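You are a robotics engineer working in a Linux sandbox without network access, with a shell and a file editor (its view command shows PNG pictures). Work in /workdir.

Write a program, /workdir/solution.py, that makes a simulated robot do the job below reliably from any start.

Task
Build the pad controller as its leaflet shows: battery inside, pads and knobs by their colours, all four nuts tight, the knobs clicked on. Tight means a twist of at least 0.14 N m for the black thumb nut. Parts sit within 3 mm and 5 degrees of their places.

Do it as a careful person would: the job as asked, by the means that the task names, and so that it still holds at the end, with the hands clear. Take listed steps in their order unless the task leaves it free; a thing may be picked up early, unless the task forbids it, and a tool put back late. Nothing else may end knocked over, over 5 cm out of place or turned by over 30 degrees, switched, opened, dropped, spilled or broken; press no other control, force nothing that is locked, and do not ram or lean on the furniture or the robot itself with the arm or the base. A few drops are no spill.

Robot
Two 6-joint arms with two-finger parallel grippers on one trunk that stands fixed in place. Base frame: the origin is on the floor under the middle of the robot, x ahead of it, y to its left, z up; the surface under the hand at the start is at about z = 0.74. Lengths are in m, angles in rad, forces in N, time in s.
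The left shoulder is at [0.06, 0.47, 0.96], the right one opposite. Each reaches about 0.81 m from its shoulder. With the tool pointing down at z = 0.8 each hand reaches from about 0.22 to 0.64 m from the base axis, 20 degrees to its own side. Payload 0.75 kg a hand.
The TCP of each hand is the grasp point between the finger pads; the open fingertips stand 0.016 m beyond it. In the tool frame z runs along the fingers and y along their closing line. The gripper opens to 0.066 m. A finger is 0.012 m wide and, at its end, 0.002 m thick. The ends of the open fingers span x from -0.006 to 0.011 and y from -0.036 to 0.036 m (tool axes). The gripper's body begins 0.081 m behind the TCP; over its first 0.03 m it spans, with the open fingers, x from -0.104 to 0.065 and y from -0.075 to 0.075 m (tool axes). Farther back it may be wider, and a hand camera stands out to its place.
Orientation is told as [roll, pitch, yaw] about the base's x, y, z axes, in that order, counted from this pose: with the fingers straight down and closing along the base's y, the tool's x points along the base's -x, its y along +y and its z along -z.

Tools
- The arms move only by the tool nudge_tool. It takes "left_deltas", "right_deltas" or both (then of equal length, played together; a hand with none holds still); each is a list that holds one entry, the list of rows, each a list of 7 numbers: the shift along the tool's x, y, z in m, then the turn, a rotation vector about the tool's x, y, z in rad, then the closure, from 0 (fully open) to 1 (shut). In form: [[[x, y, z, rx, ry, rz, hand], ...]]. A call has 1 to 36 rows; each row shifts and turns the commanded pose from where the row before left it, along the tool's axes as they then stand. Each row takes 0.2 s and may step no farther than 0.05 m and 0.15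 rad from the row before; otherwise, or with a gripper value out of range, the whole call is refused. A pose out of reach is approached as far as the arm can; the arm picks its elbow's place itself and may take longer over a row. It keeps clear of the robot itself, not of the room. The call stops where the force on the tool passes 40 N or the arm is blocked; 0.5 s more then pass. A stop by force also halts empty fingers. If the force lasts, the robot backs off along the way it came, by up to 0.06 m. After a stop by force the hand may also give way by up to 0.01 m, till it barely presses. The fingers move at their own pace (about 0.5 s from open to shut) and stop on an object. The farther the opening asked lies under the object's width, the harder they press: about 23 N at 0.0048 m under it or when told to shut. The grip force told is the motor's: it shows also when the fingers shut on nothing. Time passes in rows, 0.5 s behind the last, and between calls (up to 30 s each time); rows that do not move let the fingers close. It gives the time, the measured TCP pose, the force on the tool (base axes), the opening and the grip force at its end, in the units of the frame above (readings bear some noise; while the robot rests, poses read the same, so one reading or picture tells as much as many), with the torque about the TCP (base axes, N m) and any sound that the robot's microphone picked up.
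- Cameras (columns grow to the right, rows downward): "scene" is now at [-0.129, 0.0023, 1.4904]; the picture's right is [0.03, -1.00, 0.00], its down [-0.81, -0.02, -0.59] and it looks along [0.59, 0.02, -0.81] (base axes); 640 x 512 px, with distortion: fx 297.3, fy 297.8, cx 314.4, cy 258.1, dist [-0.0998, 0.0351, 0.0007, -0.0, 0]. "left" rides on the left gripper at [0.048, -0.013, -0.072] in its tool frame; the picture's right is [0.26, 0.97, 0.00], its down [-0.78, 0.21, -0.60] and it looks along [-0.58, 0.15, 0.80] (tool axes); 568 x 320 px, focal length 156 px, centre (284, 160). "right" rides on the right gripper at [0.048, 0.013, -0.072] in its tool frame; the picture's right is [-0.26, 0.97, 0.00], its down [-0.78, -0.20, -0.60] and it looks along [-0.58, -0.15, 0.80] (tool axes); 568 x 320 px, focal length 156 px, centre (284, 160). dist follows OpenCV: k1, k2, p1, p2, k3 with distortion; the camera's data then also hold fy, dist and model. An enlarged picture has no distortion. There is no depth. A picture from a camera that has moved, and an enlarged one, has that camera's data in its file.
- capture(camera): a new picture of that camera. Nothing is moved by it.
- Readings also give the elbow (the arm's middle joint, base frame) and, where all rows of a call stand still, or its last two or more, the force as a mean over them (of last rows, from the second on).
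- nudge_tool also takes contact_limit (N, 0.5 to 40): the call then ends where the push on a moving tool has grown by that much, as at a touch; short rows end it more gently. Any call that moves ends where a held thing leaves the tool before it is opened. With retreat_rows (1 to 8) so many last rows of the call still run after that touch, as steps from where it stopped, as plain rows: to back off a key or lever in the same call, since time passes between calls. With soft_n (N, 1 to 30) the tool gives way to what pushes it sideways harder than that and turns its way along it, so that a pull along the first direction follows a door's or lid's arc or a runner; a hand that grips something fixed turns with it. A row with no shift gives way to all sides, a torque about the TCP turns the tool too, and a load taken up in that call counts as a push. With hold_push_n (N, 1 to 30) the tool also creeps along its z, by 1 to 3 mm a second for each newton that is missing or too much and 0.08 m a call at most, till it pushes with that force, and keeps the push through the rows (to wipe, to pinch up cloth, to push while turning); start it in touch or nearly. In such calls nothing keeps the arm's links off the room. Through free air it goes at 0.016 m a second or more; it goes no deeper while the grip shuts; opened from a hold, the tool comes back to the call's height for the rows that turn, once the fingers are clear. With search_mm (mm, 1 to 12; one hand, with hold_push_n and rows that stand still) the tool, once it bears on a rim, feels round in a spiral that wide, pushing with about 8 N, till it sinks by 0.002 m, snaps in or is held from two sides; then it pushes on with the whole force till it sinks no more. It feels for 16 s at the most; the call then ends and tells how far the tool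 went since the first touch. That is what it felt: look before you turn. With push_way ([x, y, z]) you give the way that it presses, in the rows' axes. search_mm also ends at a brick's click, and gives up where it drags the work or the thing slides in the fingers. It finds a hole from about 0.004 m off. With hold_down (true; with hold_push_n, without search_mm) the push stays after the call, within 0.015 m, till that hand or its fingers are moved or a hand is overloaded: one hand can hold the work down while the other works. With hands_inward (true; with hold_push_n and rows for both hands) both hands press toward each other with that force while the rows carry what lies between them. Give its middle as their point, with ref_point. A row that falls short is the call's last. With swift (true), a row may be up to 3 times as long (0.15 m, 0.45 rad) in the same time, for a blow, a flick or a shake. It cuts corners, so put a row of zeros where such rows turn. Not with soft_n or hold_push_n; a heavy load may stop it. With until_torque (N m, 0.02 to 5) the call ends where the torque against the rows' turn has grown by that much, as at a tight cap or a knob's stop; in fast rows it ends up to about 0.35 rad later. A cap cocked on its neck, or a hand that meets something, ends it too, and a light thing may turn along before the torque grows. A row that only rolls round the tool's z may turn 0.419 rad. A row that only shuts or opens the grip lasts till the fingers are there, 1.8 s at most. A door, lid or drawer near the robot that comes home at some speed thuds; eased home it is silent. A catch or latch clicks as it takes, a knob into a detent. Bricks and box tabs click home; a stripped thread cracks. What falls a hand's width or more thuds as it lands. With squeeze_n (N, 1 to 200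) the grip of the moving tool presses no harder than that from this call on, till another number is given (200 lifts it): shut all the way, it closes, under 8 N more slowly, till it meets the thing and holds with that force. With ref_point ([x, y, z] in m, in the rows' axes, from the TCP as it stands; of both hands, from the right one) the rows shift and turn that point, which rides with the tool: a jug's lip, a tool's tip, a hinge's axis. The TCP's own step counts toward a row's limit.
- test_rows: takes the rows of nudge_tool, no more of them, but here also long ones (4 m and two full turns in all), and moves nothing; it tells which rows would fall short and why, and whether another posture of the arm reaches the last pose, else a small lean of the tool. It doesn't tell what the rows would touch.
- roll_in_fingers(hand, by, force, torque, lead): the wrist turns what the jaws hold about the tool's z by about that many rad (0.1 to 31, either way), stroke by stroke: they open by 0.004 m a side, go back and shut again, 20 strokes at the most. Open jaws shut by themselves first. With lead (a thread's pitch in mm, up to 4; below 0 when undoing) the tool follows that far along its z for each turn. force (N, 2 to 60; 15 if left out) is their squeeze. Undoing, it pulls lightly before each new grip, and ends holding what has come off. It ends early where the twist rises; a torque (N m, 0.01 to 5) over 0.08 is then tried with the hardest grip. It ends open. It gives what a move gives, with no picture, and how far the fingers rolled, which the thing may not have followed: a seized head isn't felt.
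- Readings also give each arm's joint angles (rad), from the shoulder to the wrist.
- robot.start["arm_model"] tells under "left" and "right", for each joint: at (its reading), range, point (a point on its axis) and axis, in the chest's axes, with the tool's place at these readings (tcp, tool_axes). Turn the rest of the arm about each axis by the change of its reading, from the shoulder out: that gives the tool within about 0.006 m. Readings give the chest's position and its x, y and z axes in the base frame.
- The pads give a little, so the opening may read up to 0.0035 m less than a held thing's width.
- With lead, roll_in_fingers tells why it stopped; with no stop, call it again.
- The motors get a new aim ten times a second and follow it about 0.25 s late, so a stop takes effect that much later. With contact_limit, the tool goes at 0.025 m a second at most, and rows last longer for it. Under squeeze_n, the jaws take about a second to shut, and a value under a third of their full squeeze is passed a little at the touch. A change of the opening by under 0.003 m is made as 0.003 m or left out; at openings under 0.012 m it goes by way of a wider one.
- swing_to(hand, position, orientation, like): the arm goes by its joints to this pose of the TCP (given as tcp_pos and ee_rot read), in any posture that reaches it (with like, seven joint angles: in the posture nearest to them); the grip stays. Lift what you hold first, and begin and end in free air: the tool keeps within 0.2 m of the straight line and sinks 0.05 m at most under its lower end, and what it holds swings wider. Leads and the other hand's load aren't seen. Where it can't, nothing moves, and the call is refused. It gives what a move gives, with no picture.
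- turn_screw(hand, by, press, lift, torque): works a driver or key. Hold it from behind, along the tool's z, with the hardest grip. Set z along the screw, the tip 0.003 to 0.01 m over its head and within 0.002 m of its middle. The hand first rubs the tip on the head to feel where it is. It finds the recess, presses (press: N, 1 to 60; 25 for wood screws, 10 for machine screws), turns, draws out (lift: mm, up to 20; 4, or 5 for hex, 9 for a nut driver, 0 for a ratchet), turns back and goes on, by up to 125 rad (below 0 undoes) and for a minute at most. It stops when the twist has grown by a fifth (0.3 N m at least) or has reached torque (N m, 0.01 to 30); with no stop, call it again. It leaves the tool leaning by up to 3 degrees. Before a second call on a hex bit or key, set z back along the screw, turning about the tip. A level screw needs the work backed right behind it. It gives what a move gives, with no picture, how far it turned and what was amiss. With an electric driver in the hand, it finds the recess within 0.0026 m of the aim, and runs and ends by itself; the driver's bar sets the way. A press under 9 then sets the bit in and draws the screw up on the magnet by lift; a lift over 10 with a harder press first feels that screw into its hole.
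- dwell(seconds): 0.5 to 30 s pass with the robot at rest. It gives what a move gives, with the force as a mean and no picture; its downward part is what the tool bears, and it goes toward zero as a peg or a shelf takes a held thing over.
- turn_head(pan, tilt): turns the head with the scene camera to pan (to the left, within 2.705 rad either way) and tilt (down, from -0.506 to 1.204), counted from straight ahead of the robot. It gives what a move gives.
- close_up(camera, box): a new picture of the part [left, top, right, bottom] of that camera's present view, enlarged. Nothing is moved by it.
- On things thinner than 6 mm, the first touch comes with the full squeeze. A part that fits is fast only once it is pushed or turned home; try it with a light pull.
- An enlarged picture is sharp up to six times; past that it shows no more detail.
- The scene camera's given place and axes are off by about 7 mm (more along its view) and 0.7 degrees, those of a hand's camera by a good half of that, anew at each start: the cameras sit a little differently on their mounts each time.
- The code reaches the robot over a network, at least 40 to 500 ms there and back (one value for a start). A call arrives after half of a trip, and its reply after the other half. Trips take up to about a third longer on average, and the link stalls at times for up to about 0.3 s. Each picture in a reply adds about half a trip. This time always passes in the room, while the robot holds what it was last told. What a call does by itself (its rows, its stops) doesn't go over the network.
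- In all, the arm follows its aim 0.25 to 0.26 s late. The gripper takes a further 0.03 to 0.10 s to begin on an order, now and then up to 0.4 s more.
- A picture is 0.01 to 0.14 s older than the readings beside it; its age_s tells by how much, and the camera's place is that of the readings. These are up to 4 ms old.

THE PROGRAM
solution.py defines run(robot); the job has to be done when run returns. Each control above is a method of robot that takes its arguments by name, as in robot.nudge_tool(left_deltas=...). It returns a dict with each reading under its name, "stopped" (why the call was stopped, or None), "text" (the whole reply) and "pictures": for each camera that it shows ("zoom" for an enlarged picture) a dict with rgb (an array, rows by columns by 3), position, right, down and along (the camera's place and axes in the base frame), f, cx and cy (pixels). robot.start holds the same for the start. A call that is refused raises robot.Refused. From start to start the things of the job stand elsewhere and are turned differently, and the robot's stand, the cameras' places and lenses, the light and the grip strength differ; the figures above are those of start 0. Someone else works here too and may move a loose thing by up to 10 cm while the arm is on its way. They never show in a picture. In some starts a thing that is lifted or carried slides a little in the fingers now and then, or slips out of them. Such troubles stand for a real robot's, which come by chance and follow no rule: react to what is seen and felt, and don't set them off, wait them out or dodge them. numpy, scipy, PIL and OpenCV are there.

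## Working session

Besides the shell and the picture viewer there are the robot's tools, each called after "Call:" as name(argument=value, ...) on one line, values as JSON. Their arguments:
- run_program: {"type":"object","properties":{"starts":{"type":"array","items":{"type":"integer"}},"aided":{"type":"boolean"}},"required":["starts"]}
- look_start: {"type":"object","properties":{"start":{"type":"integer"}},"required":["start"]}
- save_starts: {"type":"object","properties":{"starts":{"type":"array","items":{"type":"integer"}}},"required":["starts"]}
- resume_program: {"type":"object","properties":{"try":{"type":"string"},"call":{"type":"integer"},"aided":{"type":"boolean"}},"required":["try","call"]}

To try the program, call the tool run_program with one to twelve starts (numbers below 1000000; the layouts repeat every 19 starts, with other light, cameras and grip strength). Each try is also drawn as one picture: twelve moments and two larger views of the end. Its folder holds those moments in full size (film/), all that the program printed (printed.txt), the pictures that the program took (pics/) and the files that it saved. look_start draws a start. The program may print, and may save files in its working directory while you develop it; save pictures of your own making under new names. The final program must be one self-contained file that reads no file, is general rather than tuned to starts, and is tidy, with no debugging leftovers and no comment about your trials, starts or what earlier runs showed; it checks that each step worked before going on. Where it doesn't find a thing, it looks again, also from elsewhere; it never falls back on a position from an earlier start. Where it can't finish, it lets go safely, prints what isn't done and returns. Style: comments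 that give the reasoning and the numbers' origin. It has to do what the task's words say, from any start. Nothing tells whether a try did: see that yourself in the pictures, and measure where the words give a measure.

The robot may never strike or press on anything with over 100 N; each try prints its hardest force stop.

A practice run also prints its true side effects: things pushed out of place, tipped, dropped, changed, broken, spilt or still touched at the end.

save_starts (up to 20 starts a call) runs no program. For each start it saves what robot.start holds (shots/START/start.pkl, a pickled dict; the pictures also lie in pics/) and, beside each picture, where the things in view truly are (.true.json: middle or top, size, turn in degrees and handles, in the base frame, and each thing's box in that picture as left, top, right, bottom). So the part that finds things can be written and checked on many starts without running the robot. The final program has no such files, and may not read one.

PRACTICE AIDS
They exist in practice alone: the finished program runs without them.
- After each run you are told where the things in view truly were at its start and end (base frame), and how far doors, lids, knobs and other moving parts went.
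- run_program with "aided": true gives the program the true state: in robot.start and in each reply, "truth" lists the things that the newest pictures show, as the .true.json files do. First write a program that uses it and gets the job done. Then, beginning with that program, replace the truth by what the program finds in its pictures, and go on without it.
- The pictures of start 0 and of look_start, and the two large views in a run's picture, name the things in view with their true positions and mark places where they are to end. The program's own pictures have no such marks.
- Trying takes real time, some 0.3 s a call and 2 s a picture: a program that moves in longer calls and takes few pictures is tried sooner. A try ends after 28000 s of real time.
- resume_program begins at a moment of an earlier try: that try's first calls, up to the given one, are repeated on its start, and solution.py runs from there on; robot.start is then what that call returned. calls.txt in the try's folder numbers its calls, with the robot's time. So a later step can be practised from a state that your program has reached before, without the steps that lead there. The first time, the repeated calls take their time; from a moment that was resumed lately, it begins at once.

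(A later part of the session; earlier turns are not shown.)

```bash
cd /workdir && wc -l dev/src/* && cat dev/src/80_job.py
```

```text
   121 dev/src/10_geometry.py
   133 dev/src/20_shapes.py
   149 dev/src/30_parts.py
   258 dev/src/40_fit.py
   207 dev/src/50_finding.py
   276 dev/src/60_arm.py
   228 dev/src/70_bench.py
   262 dev/src/75_planning.py
   622 dev/src/80_job.py
  2256 total


# ---------------------------------------------------------------------------------------------
# The job.
# ---------------------------------------------------------------------------------------------

# Where to try a part, in turn; a knob, which has least play, goes on from 0.8 mm off.
PECKS = level(np.vstack([np.zeros((2, 2)), circle(2.4)[[0, 8, 16]], circle(4.4)[[4, 12, 20, 0, 8, 16]]]), 0) * MM
TIGHT = 0.14  # N m, from the task
ROLL_FRICTION, SNUG = 0.045, 0.12  # the twist read on a free nut, and three times its scatter above that
PITCH = 1 * MM  # an M6 thread
STROKE = 5.6  # nearly all that the last joint can turn
NUT_GAP, NIP_GAP = 38 * MM, 28 * MM  # as wide as the nearest shaft and, lower down, the nearest pad allow
HOVER = 12 * MM
STRETCHED = -0.13  # what the joints can go past their narrowed ranges


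class Job:
    def __init__(self, robot):
        self.robot = robot
        self.arms = [Arm(robot, side) for side in SHOULDERS]
        self.bench = Bench(robot)
        self.planner = Planner(self.bench, self.arms)
        self.load = self.held = None  # a part in a hand, and its pose there

    # Getting about

    @staticmethod
    def rest_of(arm):
        return pose(DOWNWARD, arm.shoulder + [0.3, 0, 0.04])  # outside the head's view of the kit

    def park(self, arms):
        for arm in arms:
            if norm(arm.tool[:3, 3] - self.rest_of(arm)[:3, 3]) > 0.04 or abs(arm.rolled) > 0.3:
                self.travel(arm, self.rest_of(arm))

    def travel(self, arm, goal):
        """Up, across and down, no higher than it takes to clear what lies between."""
        points = hand_points(max(arm.gap, (1 - arm.closure) * WIDEST), 0.012)
        if self.load:
            points = np.vstack([points, footprints(self.held[None], self.load.kind)[0]])
        start = arm.tool
        tools = np.array([start] + [arm.tool_at(q) for q in arm.line(start, goal, 0.06)])
        needed = tools[:, 2, 3] + depth_in(self.bench.heights(self.load, 0.009), tools, points)
        # Parts go low, so as not to fall far if they slip. The case is all that a stretched arm can lift.
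        clearance, speed = (0.022, 0.19) if not self.load else (0.022, 0.06) if self.load.kind is CASE else (0.011, 0.14)
        first, last = (raised(end, max(0, needed.max() + clearance - end[2, 3])) for end in (start, goal))
        arm.move(first, first, last, last, goal, speed=speed)

    def approach(self, arm, goal, gap):
        self.park(other for other in self.arms if other is not arm)
        arm.open_to(gap)
        self.travel(arm, goal)

    # Looking

    @staticmethod
    def vantage(arm, point, distance, roll=0.0, lean=0, side=0):
        """A tool pose that shows a point to the hand's camera, drawn back and leaning as far as it must."""
        outward = unit((point - arm.shoulder) * [1, 1, 0])
        facing = rot_z(np.arctan2(outward[1], outward[0]))
        for more in range(0, 26, 2):
            turn = facing @ rot_y(-(lean + more) * DEG) @ rot_x(side * DEG) @ rot_z(roll) @ DOWNWARD
            tool = pose(turn, point - turn @ [0.02, 0, distance] - outward * more * 5 * MM)
            if arm.room(tool) > 0.05:
                return tool
        return None

    def look_at(self, point, distance):
        """Bring the nearer hand's camera over a point. Gives that arm, or None if it is too far."""
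        arm = self.arms[self.planner.stretch(point).argmin()]
        tool = self.vantage(arm, point, distance)
        if tool is None:
            return None
        self.approach(arm, tool, 0 if arm.closure == 1 else WIDEST)
        return arm

    def calibrate(self, arm):
        """Look at the own fingers, then at the nearest sheet with the wrist turned all ways."""
        for roll in (0, 0.8, 0.8, -2.4, -0.8):  # each roll gives another light and background
            arm.roll(roll)
            if arm.learn_fingers():
                break
        else:
            raise Trouble(f"the {arm.side} hand's camera didn't find its fingers")
        sheets = [part for part in self.bench.loose if part.kind.large] or [self.bench.case]
        part = min(sheets, key=lambda part: norm(part.middle - arm.shoulder))
        learnt = 0
        for turn in ((0, 10, 0), (1.2, 0, 15), (2.4, 20, -10), (0.3, 30, -10), (-1.2, 0, -15), (-2.4, 15, 10),
                     (-0.3, -10, 10)):
            tool = self.vantage(arm, part.middle, 0.1 if learnt else 0.14, *turn)
            if tool is not None:
                self.approach(arm, tool, WIDEST)
                learnt += arm.learn_joints(part.shape, part.at)
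        if learnt < 3:
            raise Trouble(f"the {arm.side} hand's camera didn't find the {part.kind}")

    def look_round(self):
        self.park(self.arms)
        self.bench.survey()
        if self.bench.case.lost:
            self.hunt(CASE)
            self.bench.survey()
        if self.bench.case.lost:
            raise Trouble('the case is not to be seen', weight=4)

    def lookouts(self, kind):
        """Views, with what is in their way: close-ups by the head, then the hands' from behind the large parts."""
        bench = self.bench
        last = bench.last_seen.get(kind, bench.case.middle)
        tiles = [np.array([x, y, TABLE]) for y in (-0.11, 0.11, -0.33, 0.33) for x in (0.35, 0.55)]
        tiles.sort(key=lambda point: norm(point - last))
        for point in [] if kind.large else [last, *tiles]:
            self.park(self.arms)
            yield bench.view([point], 0.115), bench.covers()
        behind = [part.middle + [0.1, y, 0] for part in bench.parts if part.kind.large and not part.lost
                  for y in (-0.06, 0.06)]
        for point in tiles if kind.large else behind + tiles:
            arm = self.look_at(point, 0.25 if kind.large else 0.15)
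            if arm:
                seen = arm.view(framed([point], 0.2 if kind.large else 0.11)), [arm.cover, *bench.covers()]
                self.park([arm])
                yield seen

    def sightings(self, kind):
        """What looks like such a part. The likeliest spots of all views come first: the green board has many poor ones."""
        bench, later = self.bench, []
        for view, covers in self.lookouts(kind):
            if kind.large:
                found = bench.find_large(Plan([view]), kind)
                yield found and Part(kind, found.at)
            else:
                spots = bench.likely_spots(view, covers, kind.colour)
                later.append(map(functools.partial(bench.identify, view, covers, kind), spots))
                yield from itertools.islice(later[-1], 4)
        yield from itertools.chain(*later[:3])

    def hunt(self, kind):
        """Look for a missing part more closely, and from elsewhere."""
        part = next((part for part in self.sightings(kind) if part and (kind.large or self.confirm(part))), None)
        if part and kind is CASE:
            self.bench.case.at = part.at
        elif part:
            self.bench.loose.append(part)

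    def confirm(self, part):
        """So free a search can match chance edges; those don't show as well from a second place."""
        arm = self.look_at(part.middle, 0.06)
        with contextlib.suppress(Trouble):
            if arm:
                self.sight(arm, part)
                return part.support > 0.78 and self.bench.is_new(part)
        return False

    def covers(self, arm, but=None):
        near = [part for part in self.bench.parts if part is not but and part is not self.load
                and norm(part.middle - arm.tool[:3, 3]) < 0.08 + part.kind.size[0]]
        carried = [(self.load.shape, arm.tool @ self.held, MM)] if self.load and but is not self.load else []
        return [arm.cover, *carried, *((part.shape, part.at, MM) for part in near)]

    def view_of(self, arm, kind, at):
        return arm.view(apply(arm.tool, WIDE_FRAME) if kind.large else framed(apply(at, kind.corners), 0.012))

    def sight(self, arm, part):
        """Measure with the hand's camera where a resting part is."""
        kind, guess = part.kind, part.at
        flat = abs(guess[2, 3] - TABLE) < 0.005 and tilt_of(guess) < 4 * DEG and kind not in (BOARD, PLATE)
        if flat:
            guess = upright(*guess[:2, 3], TABLE, yaw_of(guess))
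        rise, tilt = (0.5, 0.2) if flat or kind.large else (3, 4)  # the head can't tell these of a small part
        noise = spread([3, 3, rise], [tilt, tilt, 0 if kind.round else 1.5 if kind.large else 4])
        found = fit(self.view_of(arm, kind, guess), part.shape, guess, noise + arm.errors.doubt(arm.eye, guess),
                    self.covers(arm, part), 4000)
        part.lost = found.support < (0.58 if kind.large else 0.68)
        if part.lost:
            raise Trouble(f'the {part.kind} is not where it was')
        part.at, part.support = found.tempered, found.support

    def sight_load(self, arm):
        """Measure how the part sits in the fingers: as before, unless a slide explains the picture better."""
        kind, guess = self.load.kind, arm.tool @ self.held
        view, to_part, best = self.view_of(arm, kind, guess), adjoint(inverse(self.held) @ pose(at=TIP)), Fit(guess)
        for doubt in (spread([0.8, 0.2, 0.3], [0.4, 0.5, 0.5]), spread([2, 0.3, 2], [1.5, 4, 1.5]),
                      spread([4, 0.5, 4], [4, 12, 4])):
            found = fit(view, self.load.shape, guess, to_part @ doubt @ to_part.T, [arm.cover], 6000)
            if found.beats(best):
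                best = found
            if best.support > 0.88:
                break
        if best.support < 0.58:
            raise Trouble(f'the {kind} is not in the fingers as it should be')
        self.load.at = best.tempered
        self.held = inverse(arm.tool) @ best.tempered

    def check_unmoved(self, arm, part):
        """A sheet in the hand leaves too little in sight to measure the case, but enough to miss it."""
        found = fit(self.view_of(arm, part.kind, part.at), part.shape, part.at, spread(1.5, 0.4), self.covers(arm, part))
        part.lost = found.length > 0.15 and found.support < 0.3
        if part.lost:
            raise Trouble(f'the {part.kind} has been moved')

    def is_seated(self, arm, part, home):
        """Look whether a part sits at `home`. If it sits askew, note how."""
        kind = part.kind
        view, covers = self.view_of(arm, kind, home), self.covers(arm, part)[:1 if kind.large else None]
        if kind.large:
            doubts = spread([2, 2, 1], [0.4, 0.4, 1.5]), spread([3, 3, 6], [3, 3, 2])
        elif kind.round:
            doubts = spread([0.8, 0.8, 2], [0.5, 0.5, 0]), spread(3, [6, 6, 0])
        else:
            doubts = spread([0.8, 0.8, 0.5], [0.3, 0.3, 1.5]), spread(3, 6)
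        found = fit(view, kind.shape, home, doubts[0], covers, 4000)
        if found.support < 0.88:
            askew = fit(view, kind.shape, raised(home, 0.004), doubts[1], covers, 8000)
            found = askew if askew.beats(found) else found
        part.lost = found.support < 0.65
        if part.lost:
            raise Trouble(f'the {kind} is not at its place')
        part.at = found.tempered
        miss = apply(inverse(home) @ part.at, kind.corners) - kind.corners
        if kind.round:  # beside its pin it would be 9 mm off, and on the pin's tip 6 mm higher
            return norm(miss[:, :2].mean(0)) < 5 * MM and miss[:, 2].mean() < 3 * MM
        return miss[:, 2].max() < 2.5 * MM and (kind.large or norm(miss[:4, :2].mean(0)) < 2.5 * MM)

    # Taking and putting

    @staticmethod
    def grip(arm, part, width):
        arm.fingers_to(0)
        if not -4 * MM < arm.gap - width < 3 * MM or arm.gap < MM:
            raise Trouble(f'the fingers closed to {arm.gap / MM:.0f} mm on the {part.kind}')

    def pick(self, part, move):
        arm, grip = move.arm, move.grip
        part.at = move.start
        self.approach(arm, raised(part.at @ grip.tool, 0.04), WIDEST if part.kind.large else grip.width + 0.02)
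        self.sight(arm, part)
        goal = part.at @ grip.tool
        arm.open_to(max(0.013, grip.width + 2 * PICK_SPARE))
        arm.settle(raised(goal, 0.022 if part.kind is CASE else 0.016), 1.8 * MM)
        arm.settle(raised(goal, 0.004), 1.2 * MM)
        arm.move(goal, learn=0)
        for _ in range(2):  # fingers that stop short would close over the thin plate
            short = arm.tool[2, 3] - goal[2, 3]
            if MM < short < 5 * MM:
                arm.move(raised(arm.tool_at(arm.aim), -0.7 * short), learn=0)
        self.grip(arm, part, grip.width)
        self.load, self.held = part, inverse(arm.tool) @ part.at
        if part.at[2, 3] < STAND_TOP + 7 * MM:  # not in the case
            part.origin = part.at
        self.held[1, 3] -= apply(self.held @ grip.tool, TIP)[1]  # the fingers centre it
        rested = part.corners
        for lift in np.arange(0.02, 0.07, 0.012):  # how far a part droops shows only once it hangs free
            arm.move(raised(goal, lift), speed=0.06)
            self.sight_load(arm)
            if (part.corners - rested)[:, 2].min() > 6 * MM:
                break

    @staticmethod
    def lower(arm, goal):
        """Feel down to just under the goal, or till the tool lags; tells how far over the goal it is."""
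        height = arm.tool_at(arm.aim)[2, 3] - goal[2, 3]
        while True:
            height = max(height - 2.5 * MM, -2 * MM)
            arm.move(raised(goal, height), learn=0)
            over = arm.tool[2, 3] - goal[2, 3]
            if over - height > 3 * MM or height <= -2 * MM:
                return over

    def seat(self, arm, slot, goal):
        """Lower the part, and tell whether it went in."""
        corners, low = apply(self.held, slot.kind.corners[:4]), raised(goal, slot.let_go)
        arm.settle(raised(goal, slot.entry + 0.003), 0.8 * MM, corners, least=3)
        over = self.lower(arm, low)
        for _ in range(2):
            if over > slot.enough:  # on a bevel it slides in once it is eased
                arm.move(raised(low, over + 3 * MM), learn=0)
                over = self.lower(arm, low)
        if over > (slot.entry - slot.let_go + slot.enough) / 2:
            return False
        if slot.kind.round:  # if it has given way in the fingers instead, it would fall off its pin
            self.sight_load(arm)
        return norm((apply(self.held, slot.kind.corners[:4]) - corners).mean(0)) < 3 * MM

    def release(self, arm, spare=RELEASE_SPARE):
        """Stop pressing, open a little and go straight up."""
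        if self.load:
            self.load.at, self.load = arm.tool @ self.held, None
        arm.relax()
        arm.fingers_to(max(0.013, arm.gap + 2 * spare + 2 * MM))
        self.withdraw(arm)

    @staticmethod
< truncated lines 305-306 >
...)
        arm.fingers_to(WIDEST)

    def tool_for(self, arm, at):
        goal = at @ inverse(self.held)
        if arm.room(goal) < STRETCHED:
            raise Trouble(f'the {self.load.kind} sits so in the fingers that its place is out of reach')
        return goal

    def set_down(self, arm, at):
        part = self.load
        self.travel(arm, raised(self.tool_for(arm, at), 0.012))
        with contextlib.suppress(Trouble):  # however it sits in the fingers, it can be put down by feel
            self.sight_load(arm)
        goal = self.tool_for(arm, at)
        arm.settle(raised(goal, 0.004), 2 * MM)
        self.lower(arm, goal)
        self.release(arm, PICK_SPARE)
        part.at, part.lost = at, tilt_of(at) > 40 * DEG  # then it has fallen over
        if not part.lost:
            self.sight(arm, part)

    def mount(self, arm, slot, at):
        """`at` is the slot's pose in the case, in the variant that suits the grip."""
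        case, kind, part = self.bench.case, slot.kind, self.load
        for spot in PECKS:
            self.travel(arm, raised(self.tool_for(arm, case.at @ at), slot.entry + HOVER))
            (self.check_unmoved if kind.large else self.sight)(arm, case)
            self.sight_load(arm)
            if self.seat(arm, slot, pose(at=spot) @ self.tool_for(arm, case.at @ at)):
                self.release(arm)
                return self.check_in(arm, part, slot, at)
        raise Trouble(f"the {kind} doesn't go in")

    def check_in(self, arm, part, slot, at):
        """Note the part as being in its slot if it is seen to sit there."""
        case, kind = self.bench.case, slot.kind
        if not kind.large:
            self.sight(arm, case)
        if self.is_seated(arm, part, raised(case.at @ at, slot.let_go * kind.round)):
            self.bench.loose.remove(part)
            self.bench.fill(slot, at)
            if kind.large:
                case.at = part.at @ inverse(at)

    # Nuts and knobs

    @staticmethod
    def above(arm, part, height, roll, offset=0.0):
        """The upright tool at a given roll, with its fingertips `height` over a round part's underside.

        The part is on the roll axis, or by `offset` nearer the middle of the fingers.
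        """
        q = arm.joints_for(pose(DOWNWARD, part.at[:3, 3] + (height + TIP[2]) * UP))
        q[5] = arm.sign * roll
        return arm.tool_at(q) @ pose(at=(-offset, 0, 0))

    def reach_for(self, part, least):
        """Get a hand upright over a round part: the one that is there, unless it has less room than `least`."""
        rooms = {arm: arm.room(self.above(arm, part, 0.02, 0)) for arm in self.arms}
        for arm in self.arms:
            if rooms[arm] > least and norm(arm.tool[:3, 3] - part.middle) < 0.07:
                return arm
        arm = max(rooms, key=rooms.get)
        if rooms[arm] < STRETCHED:
            raise Trouble(f'the {part.kind} is out of reach')
        self.approach(arm, self.above(arm, part, 0.04, 0), WIDEST)
        return arm

    def gauge(self, arm, slot, part):
        """Look how high a nut or knob on its pin still is over its seat."""
        self.sight(arm, self.bench.case)
        home = self.bench.case.at @ slot.at
        guess = raised(home, np.clip(part.at[2, 3] - home[2, 3], 0, slot.entry))
        found = fit(self.view_of(arm, part.kind, guess), part.shape, guess, spread([0.5, 0.5, 3], [1, 1, 0]),
                    [arm.cover], 4000)
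        if found.support < 0.6:
            self.bench.fill(slot, None)
            raise Trouble(f'the {part.kind} has come off')
        part.at = found.tempered
        return part.at[2, 3] - home[2, 3]

    def run_down(self, arm, slot, nut):
        """Turn the nut stroke by stroke until it is felt to bear on the plate.

        Fingers that slip round a seated nut roll it out of their grip, so its last millimetre goes
        in short steps, with a look at the twist after each.
        """
        for _ in range(12):
            arm.roll(-STROKE / 2 - arm.rolled)
            height = self.gauge(arm, slot, nut)
            depth = max(4 * MM, (PAD_TOP + 2.5 - PLATE_TOP) * MM - height)  # the fingers sweep over a pad
            goal = self.above(arm, nut, depth, -STROKE / 2)
            arm.open_to(NUT_GAP)
            if arm.tool[2, 3] > goal[2, 3] + 0.015:
                arm.settle(raised(goal, 0.014), 1.5 * MM)
            arm.settle(goal, 0.9 * MM)
            self.grip(arm, nut, NUT.size[0])
            arm.move(raised(arm.tool_at(arm.aim), -PITCH), learn=0)
            arm.roll(np.clip((height - 1.2 * MM) / PITCH * 2 * np.pi, 0.25, STROKE))
            while arm.torque[2] < SNUG and arm.rolled < STROKE / 2 - 0.2:
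                arm.roll(0.28)
            snug = arm.torque[2] >= SNUG
            arm.relax()
            arm.fingers_to(NUT_GAP)
            if snug:
                return
        raise Trouble("the nut doesn't run down")

    def nip(self, arm, slot, nut):
        """Take the nut in the fingers' middle, twist till they slip, and tell the twist that it bore."""
        arm.roll(min(0, STROKE / 2 - 0.7 - arm.rolled))
        if self.gauge(arm, slot, nut) > 2 * MM:
            return 0.0
        arm.fingers_to(NIP_GAP)
        arm.settle(self.above(arm, nut, 5 * MM, arm.rolled, 3 * MM), 0.9 * MM)
        self.grip(arm, nut, NUT.size[0])
        twists = []
        # 0.6 rad takes the fingers over a rib of the knurl, where they hold best.
        while len(twists) < 6 and max(twists, default=0) < 2.2 * TIGHT:
            arm.roll(0.1)
            twists.append(arm.torque[2] - ROLL_FRICTION)
        arm.relax()
        arm.fingers_to(NIP_GAP)
        return np.mean(sorted(twists)[-2:])

    def tighten(self, slot):
        nut = Part(NUT, raised(self.bench.case.at @ slot.at, slot.let_go / 2))
        arm = self.reach_for(nut, STRETCHED)
        twist = 0.0
        # A reading is good to 0.025 N m; a weak grip that can't show a wide margin gets several goes.
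        for margin in (0.05, 0.045, 0.035, 0.025, 0.015):
            if twist < SNUG - ROLL_FRICTION:
                self.run_down(arm, slot, nut)
            twist = self.nip(arm, slot, nut)
            if twist > TIGHT + margin:
                return self.withdraw(arm)
        raise Trouble(f'the nut bore only {twist:.2f} N m')

    def click(self, slot):
        """Press the knob home with shut fingers: it may take 25 N, and a grip slides at 19."""
        knob = Part(slot.kind, raised(self.bench.case.at @ slot.at, slot.let_go / 2))
        arm = self.reach_for(knob, 0.25)  # a straight arm pushes askew
        self.gauge(arm, slot, knob)
        top = self.above(arm, knob, knob.kind.size[2], arm.rolled, TIP[0])
        arm.fingers_to(0)
        arm.settle(raised(top, 0.005), 1.2 * MM, least=2)
        snaps = arm.snaps
        if self.lower(arm, raised(top, -0.008)) < MM:
            raise Trouble(f'the fingers missed the {knob.kind}')
        # The joints' friction takes up to a third of each push, and the robot stops at a reading of 40 N.
        with contextlib.suppress(Trouble):
            touch = arm.joints
            for force in (10, 16, 21, 25, 29, 33, 37, 41, 45):
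                if arm.snaps == snaps and norm(arm.force) < 34 and norm((arm.tool - top)[:2, 3]) < 4 * MM:
                    arm.push(force, touch)
        arm.relax()
        self.withdraw(arm)
        if arm.snaps == snaps and not self.holds_fast(arm, slot, knob):
            raise Trouble(f"the {knob.kind} didn't click")

    def holds_fast(self, arm, slot, knob):
        """Try a knob with a light pull: one that has clicked takes the case along."""
        goal = self.above(arm, knob, 8 * MM, arm.rolled, TIP[0])
        arm.open_to(knob.kind.size[0] + 6 * MM)
        arm.settle(raised(goal, 0.013), 1.2 * MM)
        arm.settle(goal, 1.2 * MM)
        self.grip(arm, knob, knob.kind.size[0])
        before = self.gauge(arm, slot, knob)
        arm.move(raised(goal, 0.005), learn=0)
        after = self.gauge(arm, slot, knob)
        arm.move(goal, learn=0)
        self.release(arm)
        return after - before < MM

    # The steps

    def put_aside(self, part, case_at, reserved):
        """Take a small part to a free spot from which it can later go to its slot."""
        slot = next(slot for slot in self.bench.slots if slot.kind is part.kind.proper and slot.filled is None)
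        move = self.planner.by_way_of(part, case_at @ slot.at, False, reserved)
        if not move:
            raise Trouble(f'there is no room to put the {part.kind} aside')
        self.pick(part, move)
        self.set_down(move.arm, move.goal)

    def make_room(self, places, case_at):
        """Put aside the small parts that lie where large ones are to go."""
        for part in list(self.bench.loose):
            if not part.kind.large and in_the_way(np.array(places), part).any():
                self.put_aside(part, case_at, places)

    def bring(self, part, goal, slot=None):
        case = self.bench.case
        for _ in range(4):
            move, last = self.planner.next_move(part, goal, slot is not None)
            in_case = inverse(case.at) @ move.goal
            for other in self.planner.under_fingers(part, move):
                self.put_aside(other, goal if part is case else case.at, [move.goal, goal])
            if last and slot and part.kind.large:  # measure the case before the sheet hides it
                self.approach(move.arm, raised(move.goal @ move.grip.tool, slot.entry + 2 * HOVER), WIDEST)
                self.sight(move.arm, case)
            elif part.kind.large:
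                self.make_room([move.goal, goal, SHADOW @ goal], case.at if slot else goal)
            self.pick(part, move)
            if last and slot:
                self.mount(move.arm, slot, in_case)
            else:
                self.set_down(move.arm, move.goal)
            if last and (not slot or slot.filled is not None):
                return
        raise Trouble(f'the {part.kind} gets no nearer to its place')

    def part_for(self, slot):
        """The loose part to put in a slot, stood up first if need be."""
        bench = self.bench

        def across(other):
            return (bench.case.at @ other.at)[1, 3]

        for _ in range(6):
            if slot.kind in bench.missing():  # even if there is another: it may lie in the case, in the way
                self.hunt(slot.kind)
            parts = sorted((part for part in bench.loose if part.kind.proper is slot.kind), key=lambda part: part.at[1, 3])
            if not parts:
                raise Trouble(f'no {slot.kind} is to be seen', weight=6)
            # Places and parts are paired from right to left, so that few have to change hands.
            rank = sum(across(other) < across(slot) for other in bench.slots if other.kind is slot.kind and other.filled is None)
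            part = next(filter(bench.is_on_case, parts), parts[min(rank, len(parts) - 1)])
            if part.kind is slot.kind:
                return part
            self.bring(part, self.planner.tipping_place(part))
            self.look_round()
        raise Trouble(f"the {slot.kind} won't stand up")

    def fill(self, slot):
        part = self.part_for(slot)
        home = self.bench.case.at @ slot.at
        if norm((part.at - home)[:2, 3]) < 5 * MM:  # it may be in already
            self.check_in(self.look_at(part.middle, 0.06), part, slot, slot.at)
        if slot.filled is None:
            self.bring(part, home, slot)

    def place_case(self):
        """See to it that the case stands level, with all that is left to do on it in reach."""
        case = self.bench.case
        for _ in range(5):
            if tilt_of(case.at) > 3 * DEG:  # it has come down on a small part
                move = self.planner.by_way_of(case, self.planner.working_place(), False, [case.at])
                self.bring(case, move.goal if move else case.origin)
            elif np.isinf(self.planner.awkwardness(case.at[None], 0.007)[0]):
                self.bring(case, self.planner.working_place())
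            else:
                return
            self.look_round()
        raise Trouble("the case won't stand level within reach")

    def step(self):
        """Do the leaflet's first step that isn't done."""
        self.place_case()
        if not self.bench.to_do:
            return
        slot, snaps = self.bench.to_do[0], [arm.snaps for arm in self.arms]
        if slot.filled is None:
            self.fill(slot)
        if slot.kind is NUT:
            self.tighten(slot)
        elif slot.kind.round and snaps == [arm.snaps for arm in self.arms]:  # some click as they are put on
            self.click(slot)
        slot.done = True
        if all(other.kind.name != slot.kind.name for other in self.bench.to_do):
            self.look_round()

    def let_go(self):
        """Get both hands clear, with whatever they carry put down, and look round."""
        for arm in self.arms:
            gripping = arm.closure == 1 and arm.gap > MM
            if arm.closure == 1 and not gripping and self.load:
                self.load.at, self.load.lost, self.load = arm.tool @ self.held, True, None
            if gripping and self.load:
                arm.move(raised(arm.tool, 0.03), speed=0.06)
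                if self.bench.case.lost:  # it may now stand where the load came from
                    with contextlib.suppress(Trouble):
                        self.look_round()
                self.set_down(arm, self.planner.place_for_load(arm, self.load, self.held))
            elif gripping:
                self.release(arm)
            elif arm.tool[2, 3] < TABLE + 0.1:
                self.withdraw(arm)
        self.look_round()

    def persist(self, action, *arguments):
        """Do something; after trouble, let go, look again and retry. Tells whether it got done."""
        setbacks = 0
        while setbacks < 12:
            try:
                if setbacks:
                    self.let_go()
                action(*arguments)
                return True
            except (Trouble, self.robot.Refused) as trouble:
                print(f'Trouble: {trouble}.')
                setbacks += getattr(trouble, 'weight', 1)
        return False

    def begin(self):
        for arm in self.arms:
            arm.move(self.rest_of(arm))
        self.look_round()

    def prepare(self):
        return self.persist(self.begin) and all(self.persist(self.calibrate, arm) for arm in self.arms)

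    def build(self):
        for _ in range(2 * len(self.bench.slots)):  # a later look may find that a step has come undone
            if not self.bench.to_do or not self.persist(self.step):
                return


def run(robot):
    job = Job(robot)
    if job.prepare():
        job.build()
    if job.bench.to_do:
        job.persist(job.let_go)
        print('Not done:', ', '.join(str(slot.kind) for slot in job.bench.to_do))
    else:
        print('The pad controller is built.')
```

```bash
cd /workdir && cat dev/src/60_arm.py
```

```text
# ---------------------------------------------------------------------------------------------
# An arm: where its tool truly is, how to get it somewhere despite soft joints, and its camera.
# ---------------------------------------------------------------------------------------------

# Links and joint ranges as robot.start['arm_model'] gives them; the upper arm is cranked.
UPPER_ARM, FOREARM, HAND, CRANK = 0.30585, 0.3, 0.1998, 0.19595
# The ranges are narrowed to leave room for corrections; a straight elbow could make none.
LOWEST = np.array([-1.9, -1.2, CRANK + 0.3, -1.4, 0.45, -2.85])
HIGHEST = np.array([1.9, 1.15, 2.8, 1.4, 2.1, 2.85])
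STIFFNESS = np.array([200, 450, 400, 150, 110, 30])  # N m per rad, from pressing on the bench
DOWNWARD = np.diag([-1.0, 1, -1])
WIDEST = 0.066
TIP = np.array([4, 0, 16]) * MM  # the middle of the fingers' ends, which lies off the roll axis
HEEL = np.array([-104, 0, -81]) * MM  # where the gripper's body stands out most
DECK_FRONT, DECK_TOP = 0.21, 0.83  # the trunk that the arms stand on, with the distance the robot keeps from it


class Trouble(Exception):
    """A step didn't go as planned. The job lets go, looks again and plans anew."""

    def __init__(self, what, weight=1):
        super().__init__(what)
        self.weight = weight  # more where trying again is less likely to help


def finger_shape(gap):
    """The fingers' last 40 mm, measured on the hand camera's pictures."""
    shape = Shape(0.8)
    for side in (-1, 1):
        shape.prism(rectangle(32.3, 15.6, 0.6, side * (gap / 2 / MM + 11.7)), -24, 16, 'black',
                    rectangle(10, 1.7, 4, side * (gap / 2 / MM + 0.8)), show='top side', crease=0.8)
    return shape


def hand_shape(gap):
    """The fingers at their full length, for what they hide."""
    shape = Shape()
    for side in (-1, 1):
        shape.prism(rectangle(52, 30, -2, side * (gap / 2 / MM + 21)), -59, 16,
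                    top=rectangle(10, 1.7, 4, side * (gap / 2 / MM + 0.8)))
    return shape


class Arm:
    def __init__(self, robot, side):
        self.robot, self.side = robot, side
        self.shoulder, self.sign = SHOULDERS[side], 1 if side == 'right' else -1
        self.camera = Camera(robot, side, robot.start)
        # Joint zeros, bending at shoulder and elbow, the arm's base as the head sees it, camera mount.
        self.errors = Estimate(np.concatenate([
            np.array([0.9, 0.7, 0.7, 2, 2, 2, 0.4, 0.4]) * DEG, np.sqrt(np.diag(spread([12, 12, 5], 0.15))),
            np.sqrt(np.diag(spread([3.5, 3.5, 7], 0.4)))]))
        self.closure = 0.0
        self.snaps = 0  # how many were heard
        self.read(robot.start)
        self.mount = inverse(self.forward(self.joints)) @ self.camera.start_pose
        self.aim = self.joints  # where the joints would be if nothing were in the way
        self.lean = np.zeros(6)  # -1 to 1: against which side of its friction each joint is driven
        self.command = self.command_for(self.aim)

    def read(self, reply):
        roll, pitch, yaw = reply[f'{self.side}_ee_rot']
        told = pose(rot_z(yaw) @ rot_y(pitch) @ rot_x(roll) @ DOWNWARD, reply[f'{self.side}_tcp_pos'])
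        self.joints = self.backward(told)  # finer than the joint readings themselves
        self.gap = reply[f'{self.side}_finger_gap']
        self.force = np.array(reply[f'{self.side}_contact_force'])
        self.torque = np.array(reply[f'{self.side}_torque'])
        self.snaps += 'snap' in str(reply.get('heard'))
        return reply

    def forward(self, q):
        waist = rot_z(self.sign * q[0])
        forearm = waist @ rot_y(q[1] + q[2])
        hand = forearm @ rot_z(self.sign * q[3]) @ rot_y(q[4]) @ rot_z(self.sign * q[5])
        return pose(hand, self.shoulder + UPPER_ARM * (waist @ rot_y(q[1] + CRANK))[:, 2]
                    + FOREARM * forearm[:, 2] + HAND * hand[:, 2])

    def backward(self, tools):
        """The elbow-up joints for any array of tool poses; out of reach, the elbow is all but straight."""
        along = tools[..., :3, 2]
        wrist = tools[..., :3, 3] - HAND * along - self.shoulder
        outward = unit(wrist * [1, 1, 0])
        cosine = (dot(wrist, wrist) - UPPER_ARM ** 2 - FOREARM ** 2) / (2 * UPPER_ARM * FOREARM)
        bend = np.arccos(np.clip(cosine, -1, 0.995))
        lift = (np.arctan2(dot(wrist, outward), wrist[..., 2])
                - np.arctan2(FOREARM * np.sin(bend), UPPER_ARM + FOREARM * np.cos(bend)))
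        forearm = outward * np.sin(lift + bend)[..., None] + UP * np.cos(lift + bend)[..., None]
        sideways = cross(UP, outward)
        return np.stack([
            self.sign * np.arctan2(outward[..., 1], outward[..., 0]), lift - CRANK, bend + CRANK,
            self.sign * np.arctan2(dot(along, sideways), dot(along, cross(sideways, forearm))),
            np.arccos(np.clip(dot(along, forearm), -1, 1)),
            self.sign * np.arctan2(dot(tools[..., :3, 1], forearm), -dot(tools[..., :3, 0], forearm))], -1)

    def misreading(self, q, errors):
        return errors[:6] + self.load(q) * [0, errors[6], errors[7], 0, 0, 0]

    @staticmethod
    def load(q):
        """The arm's own weight on shoulder and elbow, as shares of that at full stretch."""
        load = np.zeros_like(q)
        load[..., 2] = np.sin(q[..., 1] + q[..., 2])
        load[..., 1] = 0.52 * np.sin(q[..., 1] + CRANK) + 0.48 * load[..., 2]
        return load

    def base(self, errors):
        return moved(pose(at=self.shoulder), errors[8:14]) @ pose(at=-self.shoulder)

    def tool_at(self, q, errors=None):
        errors = self.errors.value if errors is None else errors
        return self.base(errors) @ self.forward(q + self.misreading(q, errors))

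    def joints_for(self, tools):
        """The joint readings at which the tool truly has these poses."""
        q = self.backward(inverse(self.base(self.errors.value)) @ tools)
        return q - self.misreading(q - self.misreading(q, self.errors.value), self.errors.value)

    def room(self, tools):
        """How far (rad) the joints stay inside their ranges; below zero a pose is out of reach.

        The gripper's distance from the deck counts as well, with 0.2 rad for a centimetre.
        """
        q = self.joints_for(tools)
        heel = tools[..., :3, :3] @ HEEL + tools[..., :3, 3]
        clear = np.maximum(heel[..., 0] - DECK_FRONT, heel[..., 2] - DECK_TOP)
        return np.minimum(np.minimum(q - LOWEST, HIGHEST - q).min(-1), 20 * clear)

    @property
    def tool(self):
        return self.tool_at(self.joints)

    @property
    def rolled(self):
        return self.sign * self.aim[5]

    def eye_in_hand(self, errors):
        return moved(self.mount, errors[14:])

    def eye(self, errors):
        return self.tool_at(self.joints, errors) @ self.eye_in_hand(errors)

    def view(self, points):
        return self.camera.view(self.eye(self.errors.value), points)

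    @property
    def cover(self):
        return hand_shape(self.gap), self.tool, 0.7 * MM

    def command_for(self, q):
        """The pose to ask for so that the joints come to rest at q.

        Each joint sags under the arm's weight and trails by its friction; both were measured by
        driving the joints to and fro.
        """
        load = self.load(q)
        sag = load * [0, 0.025, 0.0077, 0, 0, 0]
        friction = np.abs(load) * [0, 0.018, 0.0075, 0, 0, 0] + [0.0027, 0, 0, 0.0025, 0.0033, 0.0023]
        return self.forward(q - sag + self.lean * friction)

    def follow(self, path, learn=1.0):
        """Go through a list of joint readings, one each 0.2 s.

        The share `learn` of what the joints then fall short of is added to later moves. In touch
        with something that must be none, since it would only press harder.
        """
        rows = []
        for q in path:
            # A joint that isn't to move is left in the middle of its friction, where it stays put.
            self.lean, self.aim = np.clip(0.7 * self.lean + (q - self.aim) / 0.0008, -1, 1), q
            rows += self.rows_to_aim()
        self.send(rows)
        self.aim = self.aim + learn * (self.joints - self.aim)
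        self.command = self.command_for(self.aim)

    def rows_to_aim(self):
        last, self.command = self.command, self.command_for(self.aim)
        whole = twist_between(last, self.command)
        pieces = 1 + int(max(norm(whole[:3]) / 0.049, norm(whole[3:]) / 0.149))  # a row's limits
        stops = [moved(last, whole * k / pieces) for k in range(pieces + 1)]
        return [twist_between(a, b).tolist() for a, b in zip(stops, stops[1:])]

    def send(self, rows):
        for first in range(0, len(rows), 36):
            deltas = [[[*row, self.closure] for row in rows[first:first + 36]]]
            reply = self.read(self.robot.nudge_tool(**{f'{self.side}_deltas': deltas}))
            if reply['stopped']:  # the robot then takes the measured pose for its command
                self.aim, self.lean, self.command = self.joints, np.zeros(6), self.forward(self.joints)
                raise Trouble(f"the {self.side} arm {reply['stopped'].split(';')[0]}")

    def relax(self):
        """Stop pressing, and stay here."""
        self.aim, self.lean = self.joints, np.zeros(6)
        self.send(self.rows_to_aim())

    def roll(self, angle):
        """Turn the last joint alone, which may go faster than the others."""
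        count = 1 + int(abs(angle) / 0.415)
        self.aim = self.aim + [0, 0, 0, 0, 0, self.sign * angle]
        self.command = self.command @ upright(0, 0, 0, angle)
        self.send([[0, 0, 0, 0, 0, float(angle) / count]] * count)

    def push(self, force, touch):
        """Aim so far past the joints' readings at the touch that their springs press straight down with this force."""
        heights = np.array([apply(self.tool_at(touch + step), TIP)[2] for step in 1e-5 * np.eye(7, 6)])
        torques = -force * (heights[:6] - heights[6]) / 1e-5
        self.follow(np.linspace(self.aim, touch + torques / STIFFNESS, 4)[1:], learn=0)

    def line(self, a, b, speed=0.15):
        """Joints along a straight line between two tool poses, setting off and arriving gently."""
        qa, qb = self.joints_for(a), self.joints_for(b)
        count = 1 + int(max(norm(b[:3, 3] - a[:3, 3]) / (0.2 * speed), np.abs(qb - qa)[3:].max() / 0.1))
        share = np.arange(1, count + 1)[:, None] / count
        share = (share + share * share * (3 - 2 * share)) / 2
        tools = a + share[:, None] * (b - a)
        tools[:, :3, 2] = unit(tools[:, :3, 2])
        path = self.joints_for(tools)
        path[:, 5:] = qa[5] + share * (qb[5] - qa[5])  # the roll can't pass its stop
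        return list(path)

    def move(self, *goals, speed=0.15, learn=1.0):
        stops = [self.tool_at(self.aim), *goals]
        self.follow([q for a, b in zip(stops, goals) for q in self.line(a, b, speed)], learn)

    def settle(self, goal, tolerance, points=(TIP,), least=1):
        """Go to a pose and correct until the tool's `points` are there; height matters less.

        Each move lands some 0.7 mm off by chance, so the corrections are averaged.
        """
        for count in range(1, 8):
            self.move(goal, speed=0.06, learn=max(1 / count, 0.35) if least > 1 or count > 1 else 0.7)
            miss = norm((apply(self.tool, points) - apply(goal, points)) * [1, 1, 0.3]).max()
            if miss < tolerance and count >= least:
                break
        return miss

    def open_to(self, gap):
        """Takes effect with the next move."""
        self.closure = float(np.clip(1 - gap / WIDEST, 0, 1))

    def fingers_to(self, gap):
        self.open_to(gap)
        self.send([[0] * 6])

    def learn_fingers(self):
        """Find where the camera sits from where it sees the fingers.

        Their glossy inner faces can pass for background, so two openings have to agree.
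        """
        noise, fits = spread(0.1, 0.4), []
        doubt = self.errors.doubt(self.eye_in_hand, pose()) + 4 * noise
        for gap in (0.055, 0.03, 0.042):
            self.fingers_to(gap)
            view = self.camera.view(self.eye_in_hand(self.errors.value), level(rectangle(0.04, gap + 0.045), TIP[2]))
            found = fit(view, finger_shape(self.gap), pose(), doubt, budget=20000, tries=12)
            if found.support > 0.8:
                for other in fits:
                    if norm(apply(found.at, TIP) - apply(other.at, TIP)) < 0.9 * MM:
                        return all(self.errors.learn(self.eye_in_hand, pose(), one, noise) for one in (other, found))
                fits.append(found)
        return False

    def learn_joints(self, shape, at):
        """Find how the joints misread from how the camera sees a thing that the head has located."""
        view = self.view(apply(self.tool, WIDE_FRAME))
        noise = spread(0.6, 0.15)
        doubt = self.errors.doubt(self.eye, at) + 9 * noise
        found = fit(view, shape, at, doubt, [self.cover], 8000)
        for share in (0.25, 0.06):
            if found.support < 0.8:
                found = fit(view, shape, found.at, share * doubt, [self.cover], 8000)
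        return found.support > 0.6 and self.errors.learn(self.eye, at, found, noise)


WIDE_FRAME = np.array([[50, -100, 20], [50, 100, 20], [-60, 0, 16]]) * MM  # all but the fingers' roots
```

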